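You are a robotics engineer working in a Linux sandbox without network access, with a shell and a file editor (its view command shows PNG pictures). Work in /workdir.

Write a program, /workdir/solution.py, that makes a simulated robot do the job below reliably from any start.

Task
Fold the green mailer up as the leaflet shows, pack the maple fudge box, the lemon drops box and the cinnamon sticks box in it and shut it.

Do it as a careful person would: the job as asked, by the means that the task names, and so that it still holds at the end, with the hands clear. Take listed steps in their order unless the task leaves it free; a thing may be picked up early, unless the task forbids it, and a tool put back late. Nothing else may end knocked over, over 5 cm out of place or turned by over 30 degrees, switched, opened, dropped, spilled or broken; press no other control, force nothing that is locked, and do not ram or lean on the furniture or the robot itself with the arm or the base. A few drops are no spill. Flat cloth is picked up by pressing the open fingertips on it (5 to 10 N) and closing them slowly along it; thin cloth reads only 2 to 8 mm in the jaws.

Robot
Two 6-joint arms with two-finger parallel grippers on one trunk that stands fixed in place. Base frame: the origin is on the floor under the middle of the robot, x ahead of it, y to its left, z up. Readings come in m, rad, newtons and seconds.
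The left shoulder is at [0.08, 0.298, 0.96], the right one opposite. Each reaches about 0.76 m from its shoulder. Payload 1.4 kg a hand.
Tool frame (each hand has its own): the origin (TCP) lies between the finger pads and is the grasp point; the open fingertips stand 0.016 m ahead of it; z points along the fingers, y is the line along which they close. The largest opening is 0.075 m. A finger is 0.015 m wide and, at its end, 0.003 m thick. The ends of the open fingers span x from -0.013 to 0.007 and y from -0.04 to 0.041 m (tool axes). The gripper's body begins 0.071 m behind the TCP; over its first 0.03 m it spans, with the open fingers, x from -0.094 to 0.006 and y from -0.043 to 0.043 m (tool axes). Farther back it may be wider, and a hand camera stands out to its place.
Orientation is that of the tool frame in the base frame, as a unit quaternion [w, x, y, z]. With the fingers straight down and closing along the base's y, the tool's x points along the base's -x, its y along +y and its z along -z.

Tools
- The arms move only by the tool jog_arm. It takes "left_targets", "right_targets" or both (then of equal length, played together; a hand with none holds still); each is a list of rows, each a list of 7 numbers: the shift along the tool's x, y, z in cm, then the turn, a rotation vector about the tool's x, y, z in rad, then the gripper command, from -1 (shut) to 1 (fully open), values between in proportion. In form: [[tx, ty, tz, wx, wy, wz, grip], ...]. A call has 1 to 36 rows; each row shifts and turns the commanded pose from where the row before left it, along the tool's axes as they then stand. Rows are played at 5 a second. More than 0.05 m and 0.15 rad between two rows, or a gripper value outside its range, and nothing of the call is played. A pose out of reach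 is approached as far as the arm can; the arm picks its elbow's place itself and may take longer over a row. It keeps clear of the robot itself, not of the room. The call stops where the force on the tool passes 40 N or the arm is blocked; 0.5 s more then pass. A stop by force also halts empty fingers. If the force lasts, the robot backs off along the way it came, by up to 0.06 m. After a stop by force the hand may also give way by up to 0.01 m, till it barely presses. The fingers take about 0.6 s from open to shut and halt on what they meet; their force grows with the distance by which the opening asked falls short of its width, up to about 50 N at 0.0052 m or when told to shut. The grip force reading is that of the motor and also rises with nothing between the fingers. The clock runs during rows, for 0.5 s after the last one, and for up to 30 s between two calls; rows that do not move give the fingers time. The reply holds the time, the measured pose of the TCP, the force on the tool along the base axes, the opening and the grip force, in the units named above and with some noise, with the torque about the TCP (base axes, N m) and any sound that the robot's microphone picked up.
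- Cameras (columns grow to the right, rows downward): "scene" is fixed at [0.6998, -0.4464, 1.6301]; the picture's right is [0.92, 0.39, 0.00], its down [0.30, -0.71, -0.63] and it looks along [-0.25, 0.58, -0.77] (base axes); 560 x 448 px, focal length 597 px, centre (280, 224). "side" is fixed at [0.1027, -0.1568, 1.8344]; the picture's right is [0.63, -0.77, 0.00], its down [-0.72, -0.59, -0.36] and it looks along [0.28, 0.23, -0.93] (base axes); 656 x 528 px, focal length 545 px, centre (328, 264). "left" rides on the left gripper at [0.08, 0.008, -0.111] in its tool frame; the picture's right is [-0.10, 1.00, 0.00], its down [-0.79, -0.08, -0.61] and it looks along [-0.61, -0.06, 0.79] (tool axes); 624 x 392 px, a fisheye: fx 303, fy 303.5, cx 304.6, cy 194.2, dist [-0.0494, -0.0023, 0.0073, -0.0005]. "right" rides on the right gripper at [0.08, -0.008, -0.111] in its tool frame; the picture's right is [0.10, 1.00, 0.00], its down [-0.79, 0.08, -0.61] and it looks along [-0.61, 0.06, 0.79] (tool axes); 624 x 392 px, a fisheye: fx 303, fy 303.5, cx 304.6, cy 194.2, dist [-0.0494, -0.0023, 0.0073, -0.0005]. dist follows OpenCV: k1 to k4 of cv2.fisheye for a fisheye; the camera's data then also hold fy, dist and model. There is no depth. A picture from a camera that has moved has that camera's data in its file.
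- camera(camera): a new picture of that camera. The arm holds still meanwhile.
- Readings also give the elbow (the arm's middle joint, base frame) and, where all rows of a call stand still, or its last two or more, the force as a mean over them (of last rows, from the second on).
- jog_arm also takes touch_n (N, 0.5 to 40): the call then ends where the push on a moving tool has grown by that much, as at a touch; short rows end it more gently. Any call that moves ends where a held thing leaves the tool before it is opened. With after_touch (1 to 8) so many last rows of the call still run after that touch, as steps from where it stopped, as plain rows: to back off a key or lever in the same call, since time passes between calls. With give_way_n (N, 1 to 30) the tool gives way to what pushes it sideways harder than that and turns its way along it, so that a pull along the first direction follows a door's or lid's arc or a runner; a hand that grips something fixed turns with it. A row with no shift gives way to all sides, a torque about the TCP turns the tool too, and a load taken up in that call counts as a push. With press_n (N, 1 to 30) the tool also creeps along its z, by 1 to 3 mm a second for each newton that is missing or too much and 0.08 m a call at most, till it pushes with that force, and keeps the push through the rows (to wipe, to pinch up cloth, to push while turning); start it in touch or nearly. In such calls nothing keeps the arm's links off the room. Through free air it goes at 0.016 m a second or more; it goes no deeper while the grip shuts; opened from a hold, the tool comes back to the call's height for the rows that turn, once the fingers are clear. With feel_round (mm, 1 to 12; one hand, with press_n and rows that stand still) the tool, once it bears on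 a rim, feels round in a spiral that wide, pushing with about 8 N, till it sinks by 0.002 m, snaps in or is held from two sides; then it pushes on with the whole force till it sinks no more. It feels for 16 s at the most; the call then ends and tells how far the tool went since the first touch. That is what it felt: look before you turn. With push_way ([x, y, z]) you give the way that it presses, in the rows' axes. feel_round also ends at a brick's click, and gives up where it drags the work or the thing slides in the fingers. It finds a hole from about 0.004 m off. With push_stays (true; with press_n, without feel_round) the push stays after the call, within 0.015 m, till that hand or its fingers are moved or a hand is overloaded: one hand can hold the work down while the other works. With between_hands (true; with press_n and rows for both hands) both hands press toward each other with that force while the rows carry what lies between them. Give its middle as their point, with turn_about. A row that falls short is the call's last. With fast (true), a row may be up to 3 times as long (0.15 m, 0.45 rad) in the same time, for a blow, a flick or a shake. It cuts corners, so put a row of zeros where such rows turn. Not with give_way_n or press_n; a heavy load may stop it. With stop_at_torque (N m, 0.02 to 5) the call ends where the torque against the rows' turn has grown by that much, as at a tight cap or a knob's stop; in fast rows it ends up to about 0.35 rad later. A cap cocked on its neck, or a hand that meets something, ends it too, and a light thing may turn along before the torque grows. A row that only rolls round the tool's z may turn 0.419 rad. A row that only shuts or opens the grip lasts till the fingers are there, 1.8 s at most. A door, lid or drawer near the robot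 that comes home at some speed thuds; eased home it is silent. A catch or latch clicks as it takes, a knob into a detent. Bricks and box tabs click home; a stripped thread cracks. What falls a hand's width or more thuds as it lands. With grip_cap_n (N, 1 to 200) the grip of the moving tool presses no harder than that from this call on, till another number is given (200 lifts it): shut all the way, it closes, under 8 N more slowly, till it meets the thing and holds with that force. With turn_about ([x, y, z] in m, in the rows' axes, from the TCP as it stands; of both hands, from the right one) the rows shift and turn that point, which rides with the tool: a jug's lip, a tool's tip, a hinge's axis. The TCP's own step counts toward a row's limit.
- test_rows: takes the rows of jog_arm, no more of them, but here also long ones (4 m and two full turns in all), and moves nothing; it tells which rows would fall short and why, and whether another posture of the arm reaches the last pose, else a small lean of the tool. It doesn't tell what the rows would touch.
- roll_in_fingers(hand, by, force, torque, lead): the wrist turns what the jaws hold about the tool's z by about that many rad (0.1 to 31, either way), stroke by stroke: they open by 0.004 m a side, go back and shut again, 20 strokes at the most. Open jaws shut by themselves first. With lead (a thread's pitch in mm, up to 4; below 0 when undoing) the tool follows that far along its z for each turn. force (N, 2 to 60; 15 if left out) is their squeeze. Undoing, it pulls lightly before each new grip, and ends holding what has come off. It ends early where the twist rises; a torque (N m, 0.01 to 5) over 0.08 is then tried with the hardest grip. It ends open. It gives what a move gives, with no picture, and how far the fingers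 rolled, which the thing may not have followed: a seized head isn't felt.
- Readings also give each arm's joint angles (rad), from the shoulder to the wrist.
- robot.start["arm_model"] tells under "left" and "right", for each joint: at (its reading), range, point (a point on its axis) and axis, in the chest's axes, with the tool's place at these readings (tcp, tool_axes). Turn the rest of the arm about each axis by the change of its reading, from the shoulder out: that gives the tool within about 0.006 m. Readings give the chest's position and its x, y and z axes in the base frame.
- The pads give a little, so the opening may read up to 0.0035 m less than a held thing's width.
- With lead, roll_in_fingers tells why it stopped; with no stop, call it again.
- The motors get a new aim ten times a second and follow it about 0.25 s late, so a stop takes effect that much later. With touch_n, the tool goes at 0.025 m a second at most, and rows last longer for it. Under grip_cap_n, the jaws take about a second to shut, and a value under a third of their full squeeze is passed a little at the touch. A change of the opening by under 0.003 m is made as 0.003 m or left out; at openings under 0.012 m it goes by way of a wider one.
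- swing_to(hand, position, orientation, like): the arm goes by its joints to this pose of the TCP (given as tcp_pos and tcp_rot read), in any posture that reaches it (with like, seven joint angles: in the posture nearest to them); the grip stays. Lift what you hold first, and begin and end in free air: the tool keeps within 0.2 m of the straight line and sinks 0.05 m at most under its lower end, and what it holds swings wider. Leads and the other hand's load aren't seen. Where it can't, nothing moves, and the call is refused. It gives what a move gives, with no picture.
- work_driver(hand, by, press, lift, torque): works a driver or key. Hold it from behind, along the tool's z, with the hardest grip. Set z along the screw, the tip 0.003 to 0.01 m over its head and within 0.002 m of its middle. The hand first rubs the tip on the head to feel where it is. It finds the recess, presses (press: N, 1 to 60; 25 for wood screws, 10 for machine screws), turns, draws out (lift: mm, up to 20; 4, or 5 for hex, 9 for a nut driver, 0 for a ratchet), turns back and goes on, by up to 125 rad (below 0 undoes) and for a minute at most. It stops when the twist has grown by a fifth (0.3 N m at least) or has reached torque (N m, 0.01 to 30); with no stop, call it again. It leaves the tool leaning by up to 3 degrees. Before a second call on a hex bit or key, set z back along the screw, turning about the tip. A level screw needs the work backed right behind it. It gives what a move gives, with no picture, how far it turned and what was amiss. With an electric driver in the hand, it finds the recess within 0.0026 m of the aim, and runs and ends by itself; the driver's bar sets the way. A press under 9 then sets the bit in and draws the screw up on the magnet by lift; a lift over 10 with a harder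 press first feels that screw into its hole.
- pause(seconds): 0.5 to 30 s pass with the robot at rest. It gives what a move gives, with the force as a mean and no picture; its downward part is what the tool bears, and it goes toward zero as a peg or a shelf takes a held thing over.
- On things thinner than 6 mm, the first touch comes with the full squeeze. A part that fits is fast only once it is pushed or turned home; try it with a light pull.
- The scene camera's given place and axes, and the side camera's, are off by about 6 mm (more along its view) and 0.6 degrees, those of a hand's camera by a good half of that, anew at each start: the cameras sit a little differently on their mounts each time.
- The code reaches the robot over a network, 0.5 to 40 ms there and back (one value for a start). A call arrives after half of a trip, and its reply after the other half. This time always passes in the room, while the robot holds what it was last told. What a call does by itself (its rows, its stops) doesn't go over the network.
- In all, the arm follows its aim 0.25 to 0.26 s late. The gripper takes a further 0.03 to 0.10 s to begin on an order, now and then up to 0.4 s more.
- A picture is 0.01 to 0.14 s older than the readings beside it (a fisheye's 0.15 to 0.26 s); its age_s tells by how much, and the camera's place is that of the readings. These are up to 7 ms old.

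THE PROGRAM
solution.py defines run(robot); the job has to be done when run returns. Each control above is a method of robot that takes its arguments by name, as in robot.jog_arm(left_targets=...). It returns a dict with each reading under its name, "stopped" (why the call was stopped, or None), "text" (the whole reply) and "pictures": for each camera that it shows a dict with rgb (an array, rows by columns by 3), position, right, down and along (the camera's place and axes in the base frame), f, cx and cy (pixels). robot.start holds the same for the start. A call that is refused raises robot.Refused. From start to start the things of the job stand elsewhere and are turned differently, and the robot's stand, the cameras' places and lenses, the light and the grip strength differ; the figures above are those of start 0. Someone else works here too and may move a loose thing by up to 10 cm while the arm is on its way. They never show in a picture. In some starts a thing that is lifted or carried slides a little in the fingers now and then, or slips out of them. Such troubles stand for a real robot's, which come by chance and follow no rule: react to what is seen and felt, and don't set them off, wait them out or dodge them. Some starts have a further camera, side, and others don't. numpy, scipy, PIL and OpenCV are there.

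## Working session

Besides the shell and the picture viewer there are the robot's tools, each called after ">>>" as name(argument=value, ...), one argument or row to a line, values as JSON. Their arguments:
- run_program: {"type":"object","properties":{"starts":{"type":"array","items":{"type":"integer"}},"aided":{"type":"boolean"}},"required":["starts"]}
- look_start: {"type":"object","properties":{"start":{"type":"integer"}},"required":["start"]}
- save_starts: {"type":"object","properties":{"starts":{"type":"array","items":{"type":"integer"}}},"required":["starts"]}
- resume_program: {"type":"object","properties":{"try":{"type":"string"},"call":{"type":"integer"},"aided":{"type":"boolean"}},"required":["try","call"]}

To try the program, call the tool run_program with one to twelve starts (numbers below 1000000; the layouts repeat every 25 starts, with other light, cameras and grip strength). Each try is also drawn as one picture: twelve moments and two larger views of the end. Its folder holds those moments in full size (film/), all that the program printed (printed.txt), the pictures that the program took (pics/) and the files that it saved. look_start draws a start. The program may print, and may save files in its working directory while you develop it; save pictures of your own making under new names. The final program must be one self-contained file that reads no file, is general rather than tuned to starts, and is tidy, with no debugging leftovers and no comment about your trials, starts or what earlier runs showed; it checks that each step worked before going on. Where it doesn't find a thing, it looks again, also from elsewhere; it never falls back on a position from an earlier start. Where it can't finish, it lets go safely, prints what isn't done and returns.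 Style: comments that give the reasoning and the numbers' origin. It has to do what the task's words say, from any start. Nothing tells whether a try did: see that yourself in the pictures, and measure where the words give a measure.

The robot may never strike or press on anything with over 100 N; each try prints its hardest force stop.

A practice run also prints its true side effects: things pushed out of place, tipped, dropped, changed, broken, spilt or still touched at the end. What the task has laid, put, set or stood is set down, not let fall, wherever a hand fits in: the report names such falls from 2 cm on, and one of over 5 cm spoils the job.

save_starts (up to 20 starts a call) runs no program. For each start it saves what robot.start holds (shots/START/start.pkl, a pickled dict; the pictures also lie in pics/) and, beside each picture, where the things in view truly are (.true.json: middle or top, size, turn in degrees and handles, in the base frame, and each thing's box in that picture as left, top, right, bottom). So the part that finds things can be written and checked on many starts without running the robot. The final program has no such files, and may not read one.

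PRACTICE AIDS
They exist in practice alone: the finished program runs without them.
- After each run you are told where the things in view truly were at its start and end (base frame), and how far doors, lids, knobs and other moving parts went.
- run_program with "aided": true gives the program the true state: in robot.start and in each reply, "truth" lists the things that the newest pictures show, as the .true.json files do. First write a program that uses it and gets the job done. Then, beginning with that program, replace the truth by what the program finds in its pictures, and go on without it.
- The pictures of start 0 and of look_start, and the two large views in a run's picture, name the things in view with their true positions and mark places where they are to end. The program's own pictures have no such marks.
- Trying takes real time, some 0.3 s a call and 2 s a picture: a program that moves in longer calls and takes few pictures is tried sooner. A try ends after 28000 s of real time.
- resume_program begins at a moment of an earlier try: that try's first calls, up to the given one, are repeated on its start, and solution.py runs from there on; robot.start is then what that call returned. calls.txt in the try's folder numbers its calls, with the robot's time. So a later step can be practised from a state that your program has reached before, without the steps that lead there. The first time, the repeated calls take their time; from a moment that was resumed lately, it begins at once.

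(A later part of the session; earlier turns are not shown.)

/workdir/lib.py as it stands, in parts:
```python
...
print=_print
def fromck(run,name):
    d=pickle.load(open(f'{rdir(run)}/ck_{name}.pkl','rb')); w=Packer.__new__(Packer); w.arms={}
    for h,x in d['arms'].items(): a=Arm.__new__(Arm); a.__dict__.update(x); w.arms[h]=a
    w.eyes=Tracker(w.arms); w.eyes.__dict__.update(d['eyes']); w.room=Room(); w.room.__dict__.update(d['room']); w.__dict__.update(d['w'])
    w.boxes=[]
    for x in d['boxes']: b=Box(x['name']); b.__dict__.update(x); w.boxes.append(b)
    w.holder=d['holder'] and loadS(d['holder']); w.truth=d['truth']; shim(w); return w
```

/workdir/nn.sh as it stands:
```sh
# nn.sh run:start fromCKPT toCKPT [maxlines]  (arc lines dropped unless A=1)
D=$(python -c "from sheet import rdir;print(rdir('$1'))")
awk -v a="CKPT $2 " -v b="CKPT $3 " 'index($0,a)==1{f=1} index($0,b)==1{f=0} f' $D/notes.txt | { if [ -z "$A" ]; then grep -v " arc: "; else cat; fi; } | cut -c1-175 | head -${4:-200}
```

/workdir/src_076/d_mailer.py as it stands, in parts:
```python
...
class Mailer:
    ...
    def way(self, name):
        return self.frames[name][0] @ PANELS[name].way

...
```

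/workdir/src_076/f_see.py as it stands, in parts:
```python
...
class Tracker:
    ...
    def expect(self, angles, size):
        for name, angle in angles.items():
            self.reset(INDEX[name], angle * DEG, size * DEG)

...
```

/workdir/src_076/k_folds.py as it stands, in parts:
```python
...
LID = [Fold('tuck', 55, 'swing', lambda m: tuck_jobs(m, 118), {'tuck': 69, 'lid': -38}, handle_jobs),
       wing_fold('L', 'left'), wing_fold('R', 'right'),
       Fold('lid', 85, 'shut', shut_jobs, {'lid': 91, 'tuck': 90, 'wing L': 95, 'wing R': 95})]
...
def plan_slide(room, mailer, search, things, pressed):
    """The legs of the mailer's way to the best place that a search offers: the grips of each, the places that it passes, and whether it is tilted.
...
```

View /workdir/v/s.png

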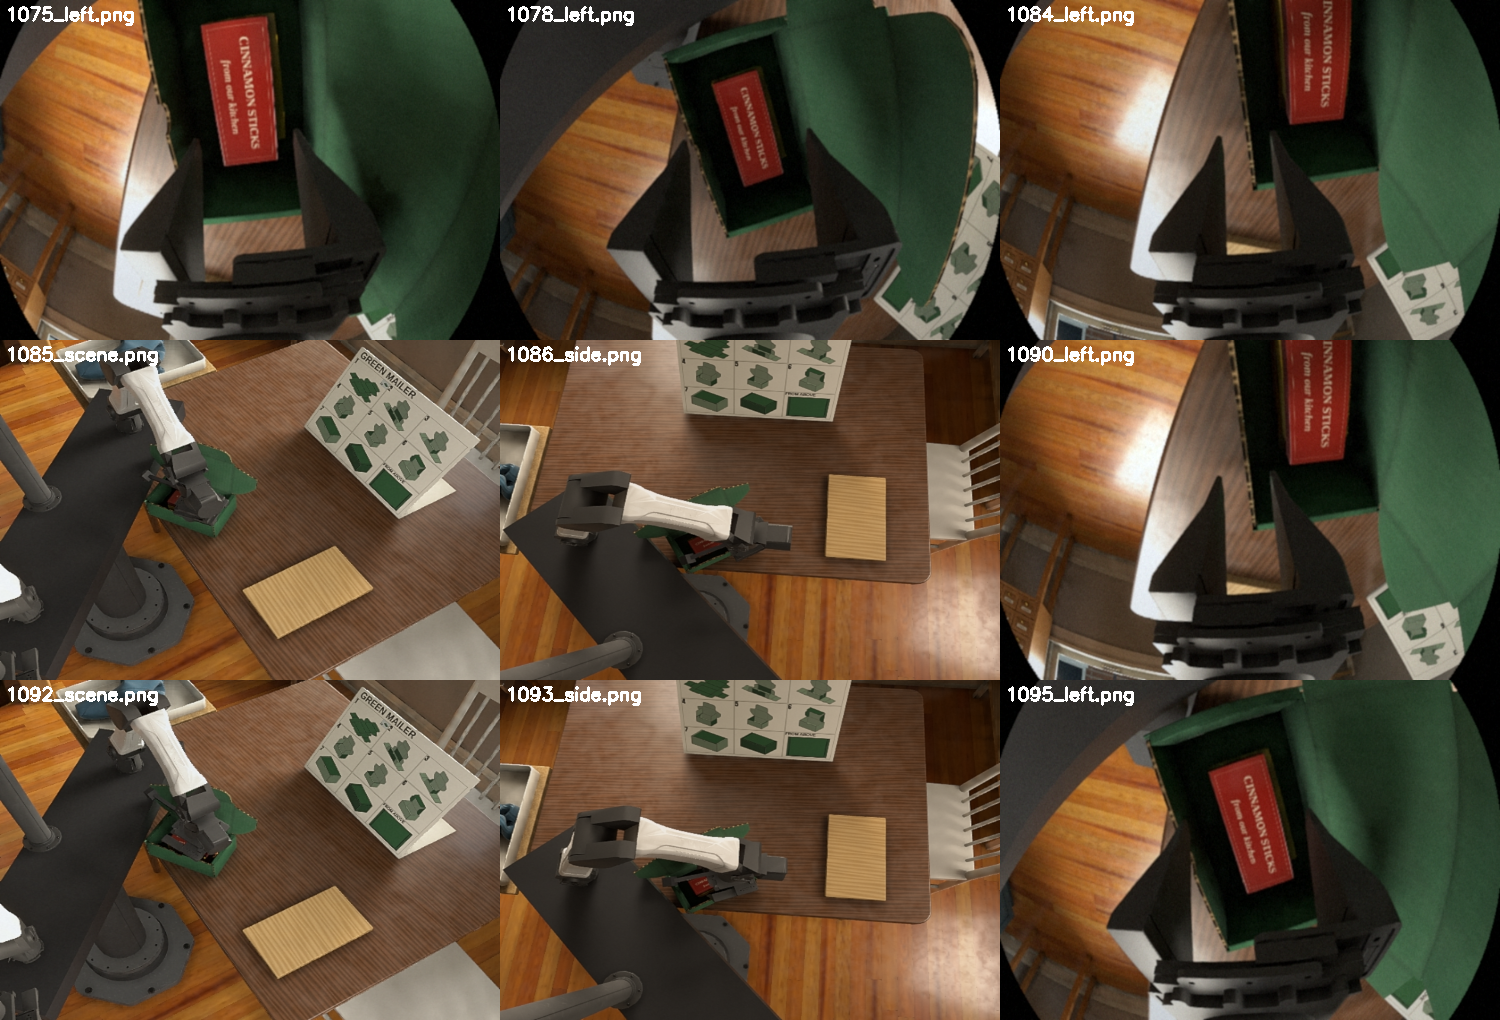

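```bash
cd /workdir; cat > t62.py <<'E'
from lib import *
import resource,sys
w=fromck('76:60','D')
w.eyes.expect({'lid':float(sys.argv[1]),'tuck':float(sys.argv[2])},1)
last=[time.time(),0]
def heed():
    t=time.time(); last[1]=max(last[1],t-last[0]); last[0]=t
w.room.heed=heed
t=time.time(); legs=plan_slide(w.room,w.mailer,folding_places,LID,False); print(sys.argv[1:],time.time()-t,last[1],resource.getrusage(0).ru_maxrss/1e3,[([s.hand for s in S],way[-1].round(3)) for S,way,_ in legs or []])
E
export OMP_NUM_THREADS=1; (timeout 250 python t62.py -14 26; timeout 200 python t62.py -25 26 )& (timeout 250 python t62.py -14 0; timeout 200 python t62.py -14 40); wait; free -m; cat src/h_jobs.py
```

```text
['-14', '0'] 20.545350551605225 1.145315408706665 337.436 [(['right'], array([0.319, 0.15, -1.218]))]
['-14', '26'] 21.332290172576904 1.1802163124084473 337.332 [(['right'], array([0.319, 0.15, -1.218]))]
['-25', '26'] 19.34675908088684 1.135967493057251 340.016 [(['right'], array([0.319, 0.15, -1.218]))]
['-14', '40'] 21.025891065597534 1.1487832069396973 337.516 [(['left'], array([0.319, 0.15, -1.218]))]
               total        used        free      shared  buff/cache   available
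Mem:            3984         345        3392          13         493        3638
Swap:              0           0           0


# ------------------------------------------------------- the folding strokes
# A crease keeps two thirds of what it was bent beyond 16 degrees, once it has been held
# there for a few seconds. So a wall that is to stand upright is folded nearly flat.
def kept(peak):
    return 0.665 * (peak - 16)


SHUT_TIP = TIP * Z
PINCH_ROLL, OVER_ROLL = 50, 46    # as far as the hand can roll before it meets the table, open and shut
PINCH_PRESS = 18    # N; the fingertip on the crease must not slide while the other one pulls with 9 N


def from_upright(options):
    return np.arccos(np.clip(-options[:, 2, 2], -1, 1)) / DEG


def finger_tips(options, way):
    """Tool points on the tip of that finger which lies in a given direction."""
    return np.sign(options[:, :, 1] @ way)[:, None] * Y + TIP * Z


def lowest_corner(options):
    return 0.005 * np.clip(-20 * options[:, 2, :1], -1, 1) * X


def pinch_jobs(m, name, spots, touch, over=False):
    """One fingertip stands on a crease, the other takes the panel's edge; the hand then rolls about the crease."""
    way, hinge = PANELS[name].way, PANELS[name].axis
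    options = turn(-hinge * 2.3 * DEG) @ family(way, (-8, 0, 8), [0])    # the outer tip is lower by the card's thickness
    tips = finger_tips(options, -way) + lowest_corner(options)
    jobs = []
    for x, y in spots:
        anchor = m.at(x, y, 3)
        steps = [Step(anchor, 0.068, m.bent({name: a}), touch, swing=turn(hinge * a * DEG), force=-force * Z)
                 for a, force in ((0, PINCH_PRESS), (PINCH_ROLL / 2, 11), (PINCH_ROLL, 10))]
        if over:    # the panel ends between the shut jaws, and is folded on from there
            steps += [Step(anchor - 0.002 * way, CARD, m.bent({name: 90 + OVER_ROLL}), touch, swing=turn(hinge * OVER_ROLL * DEG), force=-8 * Z),
                      Step(anchor - 0.006 * way, 0.04, m.bent({name: 80}), touch, back=0.085)]
        else:
            steps += [Step(anchor + 0.03 * Z - 0.02 * way, FULL_OPEN, m.bent({name: kept(PINCH_ROLL)}), swing=steps[-1].swing)]
        jobs.append(Job([Step(anchor + 0.025 * Z, FULL_OPEN, m), *steps], options, tips, 0.0003 * np.abs(options[:, :, 2] @ hinge) / DEG))
    return jobs


LEVEL_TIPS = np.concatenate([family(turn(a * DEG * Z) @ X, range(-40, 41, 10), [0]) for a in range(0, 180, 15)])


def press_jobs(m, spots, hover=50):
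    """Both fingertips press a flat part of the card on the table."""
    flat = [name for name in PANELS if m.face(name)[2] > 0.99 and m.on(name, *1000 * PANELS[name].middle)[2] < TABLE + 0.008]
    return [Job([Step(m.at(x, y, hover), 0.07, m), Step(m.at(x, y, 3), 0.07, m, (*flat, 'table'), force=-18 * Z)],
                LEVEL_TIPS, SHUT_TIP + lowest_corner(LEVEL_TIPS), 0.00005 * from_upright(LEVEL_TIPS)) for x, y in spots]


def hold_jobs(m, s):
    """The far end of a side strip is out of the other hand's way. On a tipped blank, it stands high."""
    return press_jobs(m.bent({'inner L': 0, 'inner R': 0, 'top L': 0, 'top R': 0}), [(s * 200, 0), (s * 190, 15)], 80)


def pushing(m, name, x, y, opening=0.0, touch=(), **more):
    """The fingertip on a panel's outer face, but never in the table."""
    point = np.maximum(m.on(name, x, y, -1.5), [-9, -9, TABLE + 0.006])
    return Step(point, opening, m, (name, 'table', *touch), (PANELS[name], *m.frames[name]), **more)


def gripping(m, name, x, y, opening=CARD, **more):
    """The jaws on both faces of a panel; the options are given as on the flat blank."""
    return Step(m.on(name, x, y), opening, m, (name,), swing=m.frames[name][0], shut=opening == CARD, **more)


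def back_jobs(m, peak):
    """The lid covers the back wall from behind, so a wing serves as the handle that swings both over."""
    jobs, now = [], m.angle('back')
    for (side, s), (first, last) in itertools.product(SIDES.items(), ((20, -12), (35, -20))):
        wing = 'wing ' + side

        def at(a, bend, opening=CARD, **more):
            return gripping(m.bent({'back': a, 'lid': np.interp(a, [now, 60], [m.angle('lid'), -20]), wing: bend}), wing, s * 130, 193, opening, **more)
        start, end = at(now, first, 0.07).but(mailer=m), gripping(m.bent({'back': kept(peak)}), wing, s * 130, 193, 0.07)
        arc = [at(a, np.interp(a, [50, 120], [first, last])) for a in np.linspace(now, peak, 9)]
        steps = [start.but(back=0.05, touch=()), start, *arc, at((peak + kept(peak)) / 2, last / 2), end.but(opening=CARD, shut=True), end, end.but(back=0.05)]
        options = np.array([tool_axes(turn(s * a * DEG * Z) @ (-s * X), way * Z) for a in range(-10, 51, 10) for way in (1, -1)])
        jobs.append(Job(steps, options, 0 * Z, 0.0001 * (first - 20)))
    return jobs


def lid_jobs(m, peak, slope=92):
    """From above, the grip on a wing can bear down hard enough to fold the back wall nearly flat."""
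    jobs, now, rest = [], m.angle('back'), kept(peak)
    for side, s in SIDES.items():
        wing = 'wing ' + side

        def at(a, opening=CARD, force=0):
            return gripping(m.bent({'back': a, 'lid': slope - a, wing: 0}), wing, s * 104, 210, opening, force=-force * unit([s * 0.15, 0, 1]))
        start = at(now, 0.07).but(point=m.on(wing, s * 104, 210), mailer=m)
        arc = [at(a, force=np.interp(a, [95, peak], [0, 12])) for a in np.linspace(now, peak, 8)]
        after = m.bent({'back': rest, 'lid': -kept(peak - slope)})
        end = at(rest, 0.07).but(point=at(rest).point + 0.012 * Y, mailer=after)
        steps = [start.but(back=0.04, touch=()), start, start.but(opening=CARD, shut=True), *arc, at((peak + rest) / 2, force=6), at(rest), end,
                 end.but(point=end.point + s * 0.03 * X, back=0.03, touch=())]
        options = np.array([tool_axes(turn(s * a * DEG * Z) @ (-s * X), way * Z) for a in range(55, 81, 5) for way in (1, -1)])
        jobs.append(Job(steps, options, 0 * Z, 0.01 * np.abs(options[:, 0, 2])))
    return jobs


def hand_axes(along, camera, s=1):
    """An orientation given for the mailer's right side by the way of the fingers and of the camera; s = -1 mirrors it."""
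    along, camera = np.array([along, camera]) * [s, 1, 1]
    return tool_axes(along, np.cross(along, camera))


LEANS = np.array([turn(np.array(v) * 9 * DEG) for v in itertools.product((0, -1, 1), repeat=3)])


def push_job(m, name, peak, keys, spare=16, openings=0.0, touch=()):
    """A fingertip pushes a panel over from its outer face and lets it come back.

    Keys give, for some angles of the panel, the spot on it and the hand's orientation."""
    now, rest = m.angle(name), kept(peak)
    angles, xs, ys, axes = zip(*keys)
    orientation = Slerp(angles, Rotation.from_matrix(axes))

    def at(a):
        x, y, opening = (np.interp(a, angles, np.broadcast_to(values, len(keys))) for values in (xs, ys, openings))
        return pushing(m.bent({name: a}), name, x, y, opening, touch, swing=orientation(np.clip(a, angles[0], angles[-1])).as_matrix())
    start, end = at(now - spare).but(mailer=m, touch=touch), at(rest - spare).but(mailer=m.bent({name: rest}), touch=touch)
    arc = [at(a) for a in np.linspace(now, peak, 2 + int((peak - now) / 20))]
    steps = [start.but(back=0.045), start, *arc, at((peak + rest) / 2), at(rest), end, end.but(back=0.045)]
    tip = SHUT_TIP - np.sign(axes[0][:, 1] @ m.face(name)) * Y
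    lowest = np.min([finger_points(*step.pose(LEANS, tip), step.opening)[..., 2].min(-1) for step in arc], 0)
    scraping = 2 * np.maximum(TABLE + 0.009 - lowest, 0)    # a finger that slides on the table jams
    return Job(steps, LEANS, tip, 0.008 * Rotation.from_matrix(LEANS).magnitude() + scraping, tip_first=arc[-1:])


def front_jobs(m, peak):
    return [push_job(m, 'front', peak, [(a, s * 68, -112, hand_axes([-0.12, 0.1, -0.98], X, s)) for a in (0, 180)]) for s in SIDES.values()]


def ear_jobs(m, name, peak):
    """At first an ear is pushed low down: a higher push tips its wall in, and the ear then jams on the flat strip."""
    s, touch = SIDES[name[-1]], ('floor', 'table', 'outer ' + name[-1])
    m = m.bent({name: min(m.angle(name), -38)})    # as its wall's fold left it; a second push comes the same way
    if name.startswith('front'):
        keys = [(-50, 85, [-0.3, 0, -0.95]), (-10, 67, [-0.45, 0.3, -0.84]), (60, 67, [-0.55, 0.3, -0.78]), (110, 88, [-0.62, 0.1, -0.78]),
                (150, 88, [-0.65, -0.13, -0.75])]
        return [push_job(m, name, peak, [(a, s * 129, -y, hand_axes(along, s * X, s)) for a, y, along in keys], 20, 0.0, touch)]
    # the wing hangs over a back ear: one finger of the open hand reaches in under it
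    keys = [(-50, 85, [-0.54, -0.11, -0.83], [-0.72, -0.42, 0.53]), (-10, 67, [-0.38, -0.15, -0.91], [-0.88, -0.22, 0.4]),
            (60, 67, [-0.38, -0.1, -0.92], [-0.88, -0.22, 0.4]), (110, 88, [-0.32, 0.3, -0.9], [-0.8, -0.58, 0.1]),
            (150, 88, [-0.26, 0.59, -0.77], [-0.65, -0.69, -0.31])]
    return [push_job(m, name, peak, [(a, s * 129, y, hand_axes(along, camera, s)) for a, y, along, camera in keys], 20, (0.05, 0.05, 0.05, 0.038, 0.026), touch)]


def nudge_jobs(m, wall):
    """Brings a wall back against the stop that its ears make, from wherever friction has left it."""
    if wall == 'front':
        name, spot, axes = wall, (-60, -112), hand_axes([0.05, 0.1, -1], X)
        states = [{wall: a} for a in (m.angle(wall) - 14, 88, 99)]
    else:
        name, spot, axes = 'wing L', (-130, 185), hand_axes([0.3, 0.1, -0.95], [0.6, -0.8, 0.1])
        states = [{wall: a, 'lid': m.angle('lid') + b} for a, b in ((m.angle(wall) - 8, -5), (88, 4), (91, 22))]
    start, *arc = (pushing(m.bent(state), name, *spot, swing=axes) for state in states)
    start = start.but(mailer=m, touch=())
    return [Job([start.but(back=0.04), start, *arc, start, start.but(back=0.04)], LEANS, SHUT_TIP, 0.008 * Rotation.from_matrix(LEANS).magnitude())]


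# A strip's way up and over: the outer wall's angle, that of top and inner wall together, the spot on
# the inner wall that the one finger pushes (mm), the opening and the hand's lean. The top's crease only
# gives before the inner wall's if the push comes close to both. A fingertip does not slide that way
# under load, so the strip is raised once, let back to where it stays, and taken anew lower down.
# At the end the hand leans inward: leaning outward, its pad would bear on the wall's top, with no lever.
STRIP_WAY = ((12, 40, 220, 0, 42), (28, 44, 215, 0, 38), (58, 44, 213, 0, 34), (88, 42, 212, 0, 30),
             (66, 32, 212, 0, 34), (44, 22, 210, 0, 42), (44, 22, 188, 0, 42), (62, 34, 188, 0.03, 32), (80, 38, 188, 0.06, 16),
             (91, 48, 188, FULL_OPEN, 5), (91, 75, 192, FULL_OPEN, 0), (91, 100, 201, FULL_OPEN, 0), (90, 125, 210, FULL_OPEN, 0),
             (89, 140, 215, 0.06, 0), (89, 158, 212, 0.048, -2), (90, 176, 208, 0.036, -3), (90, 180, 205, WALL, -3))


def strip_jobs(m, side):
    """One finger raises a side strip and tips its inner wall over; the other then comes down outside the outer wall."""
    s, (outer, top, inner) = SIDES[side], (f'{part} {side}' for part in ('outer', 'top', 'inner'))
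    ears = {f'{wall} ear {side}': 90 for wall in ('front', 'back')}
    now, touch, jobs = m.angle(inner) + m.angle(top), (outer, top, inner, *ears), []
    options, low = family(X, range(-30, 31, 10), [0]), np.clip(70 * np.sin(now * DEG) - 2, 5, 7)
    for y in (-15, 0, 15):
        arc = [pushing(m.bent({**ears, outer: a, top: b / 2, inner: b / 2}), inner, s * r, y, opening, touch, swing=turn(s * Y * lean * DEG))
               for a, b, r, opening, lean in STRIP_WAY]
        if now < 60:    # the fingertip goes in under the inner wall's edge, clear of the table, on which it would jam
            way = [Step(m.at(s * x, y, z), 0, m.bent({inner: b, top: 0}), ('table', inner), None, arc[0].swing)
                   for x, z, b in ((256, low, now), (234, low, max(now, 25)), (224, 17, 40), (214, 32, 55))] + arc
            first = [way[0].but(point=way[0].point + 0.04 * Z, mailer=m, touch=()), way[0].but(point=m.at(s * 256, y, -2), force=-3 * Z)]
        else:    # a strip that has come undone is still curled: the outer finger raises it by its outer wall
            way = []
            for a, opening, lean in [(a, FULL_OPEN, 45) for a in np.linspace(max(m.angle(outer) - 15, 8), 91, 5)] + [(91, 0.062, 20), (91, 0.052, 0)]:
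                bent, swing = m.bent({**ears, outer: a, inner: m.angle(inner) + 20 * (lean < 20)}), turn(s * Y * lean * DEG)
                way.append(Step(bent.on(outer, s * 152, y, -1.5) - s * opening * swing @ X, opening, bent, ('table', *touch), None, swing))
            way += arc[-4:]
            first = [way[0].but(back=0.06, mailer=m, touch=()), way[0]]
        steps = [*first, *way, Step(arc[-1].point + [-s * 0.01, 0, 0.065], 0.03, arc[-1].mailer)]
        jobs.append(Job(steps, options, finger_tips(options, -s * X), 0.00005 * from_upright(options)))
    return jobs


def wall_jobs(m, side):
    """The jaws take a finished side wall from above: the mailer's best handle."""
    strip = [f'{part} {side}' for part in ('outer', 'top', 'inner', 'front ear', 'back ear')]
    options = family(X, range(-40, 41, 10), [0])
    jobs = []
    for y in (0, -25, -40):
        down = Step(m.at(SIDES[side] * 90, y, 50), WALL, m, strip, force=-6 * Z, shut=True)
        around = down.but(opening=0.035, force=0 * Z, shut=False)
        jobs.append(Job([around.but(point=down.point + 0.06 * Z, touch=()), around, down], options, 0 * Z, 0.00005 * from_upright(options)))
    return jobs
```

```bash
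cd /workdir; echo == 97; sh nn.sh 76:97 A9 B 70 | cut -c1-200; echo == 62; sh nn.sh 76:62 D3 zz 40 | cut -c1-200; cat src/j_shut.py
```

```text
== 97
CKPT A9 call 488 clock 739.6 wall 1121
--- outer L roll_strip left 7
   look 491 left 1  [-5 2 1] [-5 10 1] innerR:6>-1
table 0.0029
  544 shut: off [-1 3 4] w 8.6 F [2 1 0] Ft [-4 -1 -4] front=82 TILT2 moved [10 2 0]
  554 down27 clicks 0 g 27.0: off [-2 -2 -20] w 10.0 F [-3 -6 38] Ft [-1 4 -32] topL=74 innerL=106 moved [10 2 0]
  lag left 29 [-0.08 -0.03 -0.09 0.21 0.13 0.06]
Stopped: stopped in row 2 (left hand): the force on the tool passed its limit a
  557 rock: off [3 6 1] w 8.8 F [-3 -2 -2] back~84 topL=66 innerL=113 outerR=5 TILT7 moved [11 2 0]
  558 shut: off [1 5 -4] w 8.4 F [4 5 -3] topL=64 innerL=116 outerR=-7 topR=-2 innerR=12 TILT4 moved [12 2 0]
  568 down27 clicks 0 g 22.8: off [-1 1 -23] w 8.8 F [1 1 3] Ft [-1 -3 8] topL=68 innerL=112 outerR=3 topR=-4 innerR=4 TILT3 moved [10 1 0]
  570 rock: off [3 3 0] w 9.4 F [-5 -4 5] outerR=5 TILT6 moved [11 1 0]
  571 shut: off [2 2 -2] w 8.4 F [2 3 -4] topL=64 innerL=116 outerR=-6 topR=-2 innerR=12 TILT4 moved [11 1 0]
  581 down27 clicks 0 g 24.9: off [0 -2 -23] w 8.8 F [-2 0 3] Ft [-1 -4 8] topL=69 innerL=111 outerR=2 topR=-4 innerR=4 TILT2 moved [10 -1 0]
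  583 rock: off [3 0 2] w 9.8 F [-6 -3 8] topL=67 outerR=4 TILT5 moved [10 0 0]
  584 shut: off [1 2 -2] w 8.4 F [3 6 -3] topL=62 innerL=118 outerR=-5 topR=-2 innerR=11 TILT3 moved [11 0 0]
  594 down27 clicks 0 g 28.2: off [1 -2 -22] w 8.8 F [0 0 7] Ft [-2 -4 5] topL=69 innerL=111 outerR=1 topR=-4 innerR=4 moved [10 0 0]
While folding the outer L: the inner wall has not gone home.
   601 see0 429/462 ['outer L 51'] [-5 11 1] innerL:69>64 innerR:5>0 | lid~-33 feL=87 beL=87 outerL=52 topL=42 innerL=69 outerR=-1
--- outer L roll_strip left 12
   look 604 left 1  [-2 4 1] [-5 10 1] innerL:69>64 innerR:5>0
  628 shut: off [1 3 1] w 8.4 F [0 -5 0] Ft [-2 -4 4] topL=62 innerL=118 outerR=2 TILT2 moved [10 4 -1]
  KEY 637 heard click, click
  637 down27 clicks 2 g 25.9: off [0 -4 -17] w 10.0 F [-1 -4 37] Ft [-3 -3 -23] topL=80 innerL=100 outerR=0 innerR=4 moved [10 4 -1]
   644 see0 435/478 ['outer L 90'] [-4 9 1]  | front=88 back~88
CKPT Ar call 644 clock 905.5 wall 1412
== 62
CKPT D3 call 1080 clock 1445.0 wall 2375
--- lid shut left 10
   look 1087 left 1  [-2 -3 0] [-15 7 1] beL:90>77
  lag left 21 [-0.01 -0.01 0.03 0.02 0.06 0.02]
Stopped: stopped in row 2 (left hand): the held thing left the tool; the comman
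left hand   row 1 (row 1: the arm would meet the robot's body; short by 0.014 m and 0.017 rad)
  1125 pressed: off [2 21 22] rot [4 -1 -1] w 74.7 F [1 0 3]  moved [8 18 0]
   1130 see0 420/475 ['lid 61'] [-15 6 2] tuck:106>111 | lid=61
--- lid shut left 12
   look 1133 left 1  [1 2 2] [-15 6 2] tuck:106>111
left hand   row 1 (row 1: the arm would meet the robot's body; short by 0.005 m and 0.017 rad)
  1142 pressed: off [1 25 22] rot [7 1 0] w 74.7 F [-1 0 4]  moved [6 15 -2]
   1147 see0 438/507 ['lid 70'] [-15 6 2] tuck:103>112 | 
--- lid shut left 12
   look 1150 left 1  [0 3 2] [-15 6 2] tuck:103>112
left hand   row 1 (row 1: the arm would meet the robot's body; short by 0.006 m and 0.017 rad)
  1161 pressed: off [-2 23 19] rot [6 2 0] w 74.7 F [-1 -1 4]  moved [6 16 -1]
   1166 see0 444/532 ['lid 74'] [-15 6 1] tuck:101>94 wingR:88>93 | 
--- lid shut left 12
   look 1169 left 1  [1 2 1] [-15 6 1] tuck:101>95 wingR:88>93
  lag left 57 [0.03 0.11 0.07 -0.04 -0.16 -0.01]
Stopped: stopped in row 1 (left hand): the force on the tool passed its limit a
  1179 pressed: off [2 18 15] rot [5 0 0] w 74.7 F [-1 -2 6]  moved [6 16 -1]
   1184 see0 387/481 ['lid 79'] [-15 6 1] tuck:98>90 innerL:98>102 wingR:88>94 | tuck=98
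--- lid shut left 8
   look 1187 left 1  [1 2 2] [-15 6 1] tuck:98>90 innerL:98>102 wingR:88>94
left hand   row 1 (row 1: the arm would meet the robot's body; short by 0.003 m and 0.017 rad)
  1198 pressed: off [3 27 11] rot [7 0 0] w 74.7 F [-2 -2 4]  moved [10 34 0]
   1203 see0 390/481 ['lid 82'] [-15 7 1] tuck:96>87 innerL:98>102 wingR:88>94 | 
--- lid shut left 12
   look 1206 left 1  [1 3 2] [-15 7 1] tuck:96>87 innerL:98>102 wingR:88>94
  1216 pressed: off [2 22 3] rot [5 0 0] w 74.7 F [0 -6 22] Ft [-3 4 -17] lid=87 tuck=92 wingL=91 moved [12 36 0]
   1221 see0 412/526 ['lid 91'] [-15 8 2] lid:86>91 wingL:90>95 innerL:98>102 wingR:88>95 | lid=86
CKPT Dr call 1221 clock 1619.2 wall 2597
CKPT end call 1221 clock 1619.2 wall 2597
   1227 see0 336/435 ['lid 83'] [-15 8 2] tuck:94>87 beL:90>77 wingL:90>95 innerL:98>102 | 
--- lid shut left 12
   look 1230 left 1  [1 1 2] [-15 8 2] tuck:94>86 wingL:90>95 innerL:98>102 wingR:88>95
  1240 pressed: off [0 10 6] rot [3 1 0] w 74.4 F [0 -9 23] Ft [-3 2 -14]  moved [10 26 -1]
   1245 see0 386/488 ['lid 91'] [-15 7 2] wingL:88>95 innerL:98>102 wingR:88>95 | 


# ---------------------------------------------------------------- shutting
def tuck_jobs(m, peak, lean=-62):
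    """The jaws take the tuck flap by its edge and fold it; the lid goes back meanwhile, which spares the wrist."""
    jobs, now = [], m.angle('lid')
    for across, first in itertools.product((-75, -60, -45, -30, 30, 45, 60, 75), (10, 35)):
        x, y = np.sign(across) * min(1.5 * abs(across), 30 + abs(across) / 2, 62), np.interp(abs(across), [0, 60, 90], [287, 282, 272])

        def at(a, lid, opening=CARD):
            return gripping(m.bent({'tuck': a, 'lid': lid}), 'tuck', x, y, opening)
        start, end = at(first, now, 0.06).but(point=m.on('tuck', x, y), mailer=m), at(kept(peak), -kept(-lean), 0.06)
        arc = [at(a, np.interp(a, [first, peak], [now, lean])) for a in np.linspace(first, peak, 7)]
        steps = [start.but(back=0.045, touch=()), start, start.but(opening=CARD, shut=True), *arc,
                 at((peak + kept(peak)) / 2, (lean - kept(-lean)) / 2), end.but(opening=CARD, shut=True), end, end.but(back=0.045)]
        options = np.array([tool_axes(turn(-across * DEG * Z) @ -Y, way * Z) for way in (1, -1)])
        jobs.append(Job(steps, options, 0 * Z, 0.00005 * first))
    return jobs


def wing_jobs(m, side, peak):
    """The side of a finger ploughs a wing in by its edge, where the lever is longest; the hand turns along, and the lid gives way to and fro."""
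    s, name, lid = SIDES[side], 'wing ' + side, m.angle('lid')
    options = np.array([hand_axes([-np.sin(inward * DEG), np.cos(inward * DEG), -np.tan(pitch * DEG)], Z, s) @ turn(roll * DEG * Z)
                        for inward in (54, 62, 70) for pitch in (28, 38, 48) for roll in range(0, 360, 20)])
    options = options[(s * options[:, 0, 0] < 0.35) & (s * (turn(-s * 55 * DEG * Z) @ options)[:, 0, 0] < 0.2)]    # a finger's sloping back would catch on the edge

    def at(a, gives=None):
        turned, yields = (np.interp(a, (0, 20, 55, 85, 110, 160), values) for values in ((0, 0, 35, 55, 55, 55), (0, 14, 12, 3, -5, -12)))
        return pushing(m.bent({name: a, 'lid': lid + (yields if gives is None else gives)}), name, s * 144, 186, swing=turn(-s * turned * DEG * Z))
    now, rest = m.angle(name), kept(peak)
    arc = [at(a) for a in np.linspace(now, peak, 2 + int((peak - now) / 20))]
    start, end = at(now - 12).but(mailer=m, aside=s * 0.01 * X, touch=()), at(rest, -4).but(aside=s * 0.018 * X, touch=())
    steps = [start.but(back=0.03, aside=s * 0.025 * X), start, *arc, at((peak + rest) / 2, -8), at(rest, -4), end, end.but(back=0.045)]
    return [Job(steps, options, SHUT_TIP - 0.028 * Z, 0.003 * options[:, 2, 2] ** 2 + 0.002 * np.abs(options[:, 1, 2]))]


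def front_wall_jobs(m):
    """A wall that still leans out may be bent upright by the grip, which keeps the hand off the trunk."""
    options, jobs, now = family(Z, range(-50, 51, 10), [0], Y), [], m.angle('front')
    for x, bend in itertools.product((-50, 50), {0, max(0, 92 - now) * (now < 82)}):
        down = gripping(m.bent({'front': now + bend}), 'front', x, -114, force=-6 * Z)
        around = down.but(opening=0.03 + 0.0016 * bend, force=0 * Z, shut=False, mailer=m)
        jobs.append(Job([around.but(point=down.point + 0.055 * down.mailer.way('front'), touch=()), around, down], options, 0 * Z,
                        0.003 * np.abs(options[:, 0, 2]) + 0.0002 * bend))
    return jobs


def side_wall_jobs(m):
    return [job for side in SIDES if m.angle('outer ' + side) > 80 for job in wall_jobs(m, side)]


def handle_jobs(m):
    return side_wall_jobs(m) + front_wall_jobs(m)


def drag_jobs(m):
    """Where no wall serves as a handle, card that lies flat is dragged under pressing fingertips."""
    spots = [(0, 0), (-130, 0), (130, 0), (0, 92), (0, 190), (200, 0), (-200, 0)]
    return press_jobs(m, [spot for spot in spots if m.gap(m.at(*spot, 1.5), PANELS) < 0.003])


def tucked(m):
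    """From 58 degrees on, the tuck flap is behind the front wall and holds the lid."""
    return m.angle('lid') > 58 and m.angle('tuck') > 80


def shut_jobs(m):
    """The front finger of the open hand draws the lid forward by the tuck and folds that in; the rear finger then presses the lid down.

    Early on, the tuck would spring out of the thumb notch, so the jaws let it go in small steps while the lid is kept down."""
    options, lid, tuck = family(Y, range(-30, 31, 10), [0]), m.angle('lid'), m.angle('tuck')

    def at(lid, tuck, squeeze=0.0, opening=None, press=0.0):
        bent, swing = m.bent({'lid': lid, 'tuck': tuck}), turn(np.interp(lid, (-38, 35, 70, 90), (5, 12, 21, 12)) * DEG * X)
        front, rear = bent.on('tuck', 0, np.interp(lid, (48, 58, 70), (279, 275, 267)), -1.5), bent.on('lid', 0, 200, -1.5)
        if opening is None:
            across = (rear - front) @ bent.face('lid') / (swing @ Y @ bent.face('lid'))
            return Step(front, FULL_OPEN + squeeze * (across - FULL_OPEN), bent, ('tuck', 'lid', 'front'), swing=swing, force=-press * Z)
        return Step(rear - opening * swing @ Y, opening, bent, ('tuck', 'lid', 'front'), swing=swing)
    down = [at(a, b, opening=mm / 1000) for a, b, mm in ((72, 108, 48), (73, 104, 52), (74, 102, 56), (75, 100, 60), (77, 98, 65),
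                                                         (80, 96, 70), (85, 93, 75), (90, 90, 75))]
    down.append(down[-1].but(aside=-0.009 * Z, mailer=None))    # card and arm give; the lid is to come to its stop
    if tucked(m):
        start = at(min(lid, 85) - 10, tuck, opening=FULL_OPEN).but(mailer=m, touch=())
        arc = [at(a, 90, opening=FULL_OPEN) for a in np.linspace(min(lid, 85), 90, 3)] + down[-1:]
    else:
        first = np.clip(lid, 5, 35)    # a lid that has been down before stands farther forward
        start = at(lid, tuck - 18).but(mailer=m, touch=())
        arc = [at(a, b, squeeze, press=press) for a, b, squeeze, press in (
            (lid, tuck, 0, 0), ((lid + first) / 2, (tuck + 88) / 2, 0, 0), (first, 88, 0, 0), ((first + 35) / 2, 98, 0.5, 0),
            (35, 110, 1, 1), (48, 114, 1, 3), (58, 114, 1, 4), (70, 112, 1, 4), (71, 112, 1, 2), (72, 112, 1, 0))] + down
    steps = [start.but(back=0.04), start, *arc, down[-2].but(back=0.06)]
    return [Job(steps, options, finger_tips(options, -Y) + lowest_corner(options), 0.00005 * from_upright(options))]
```

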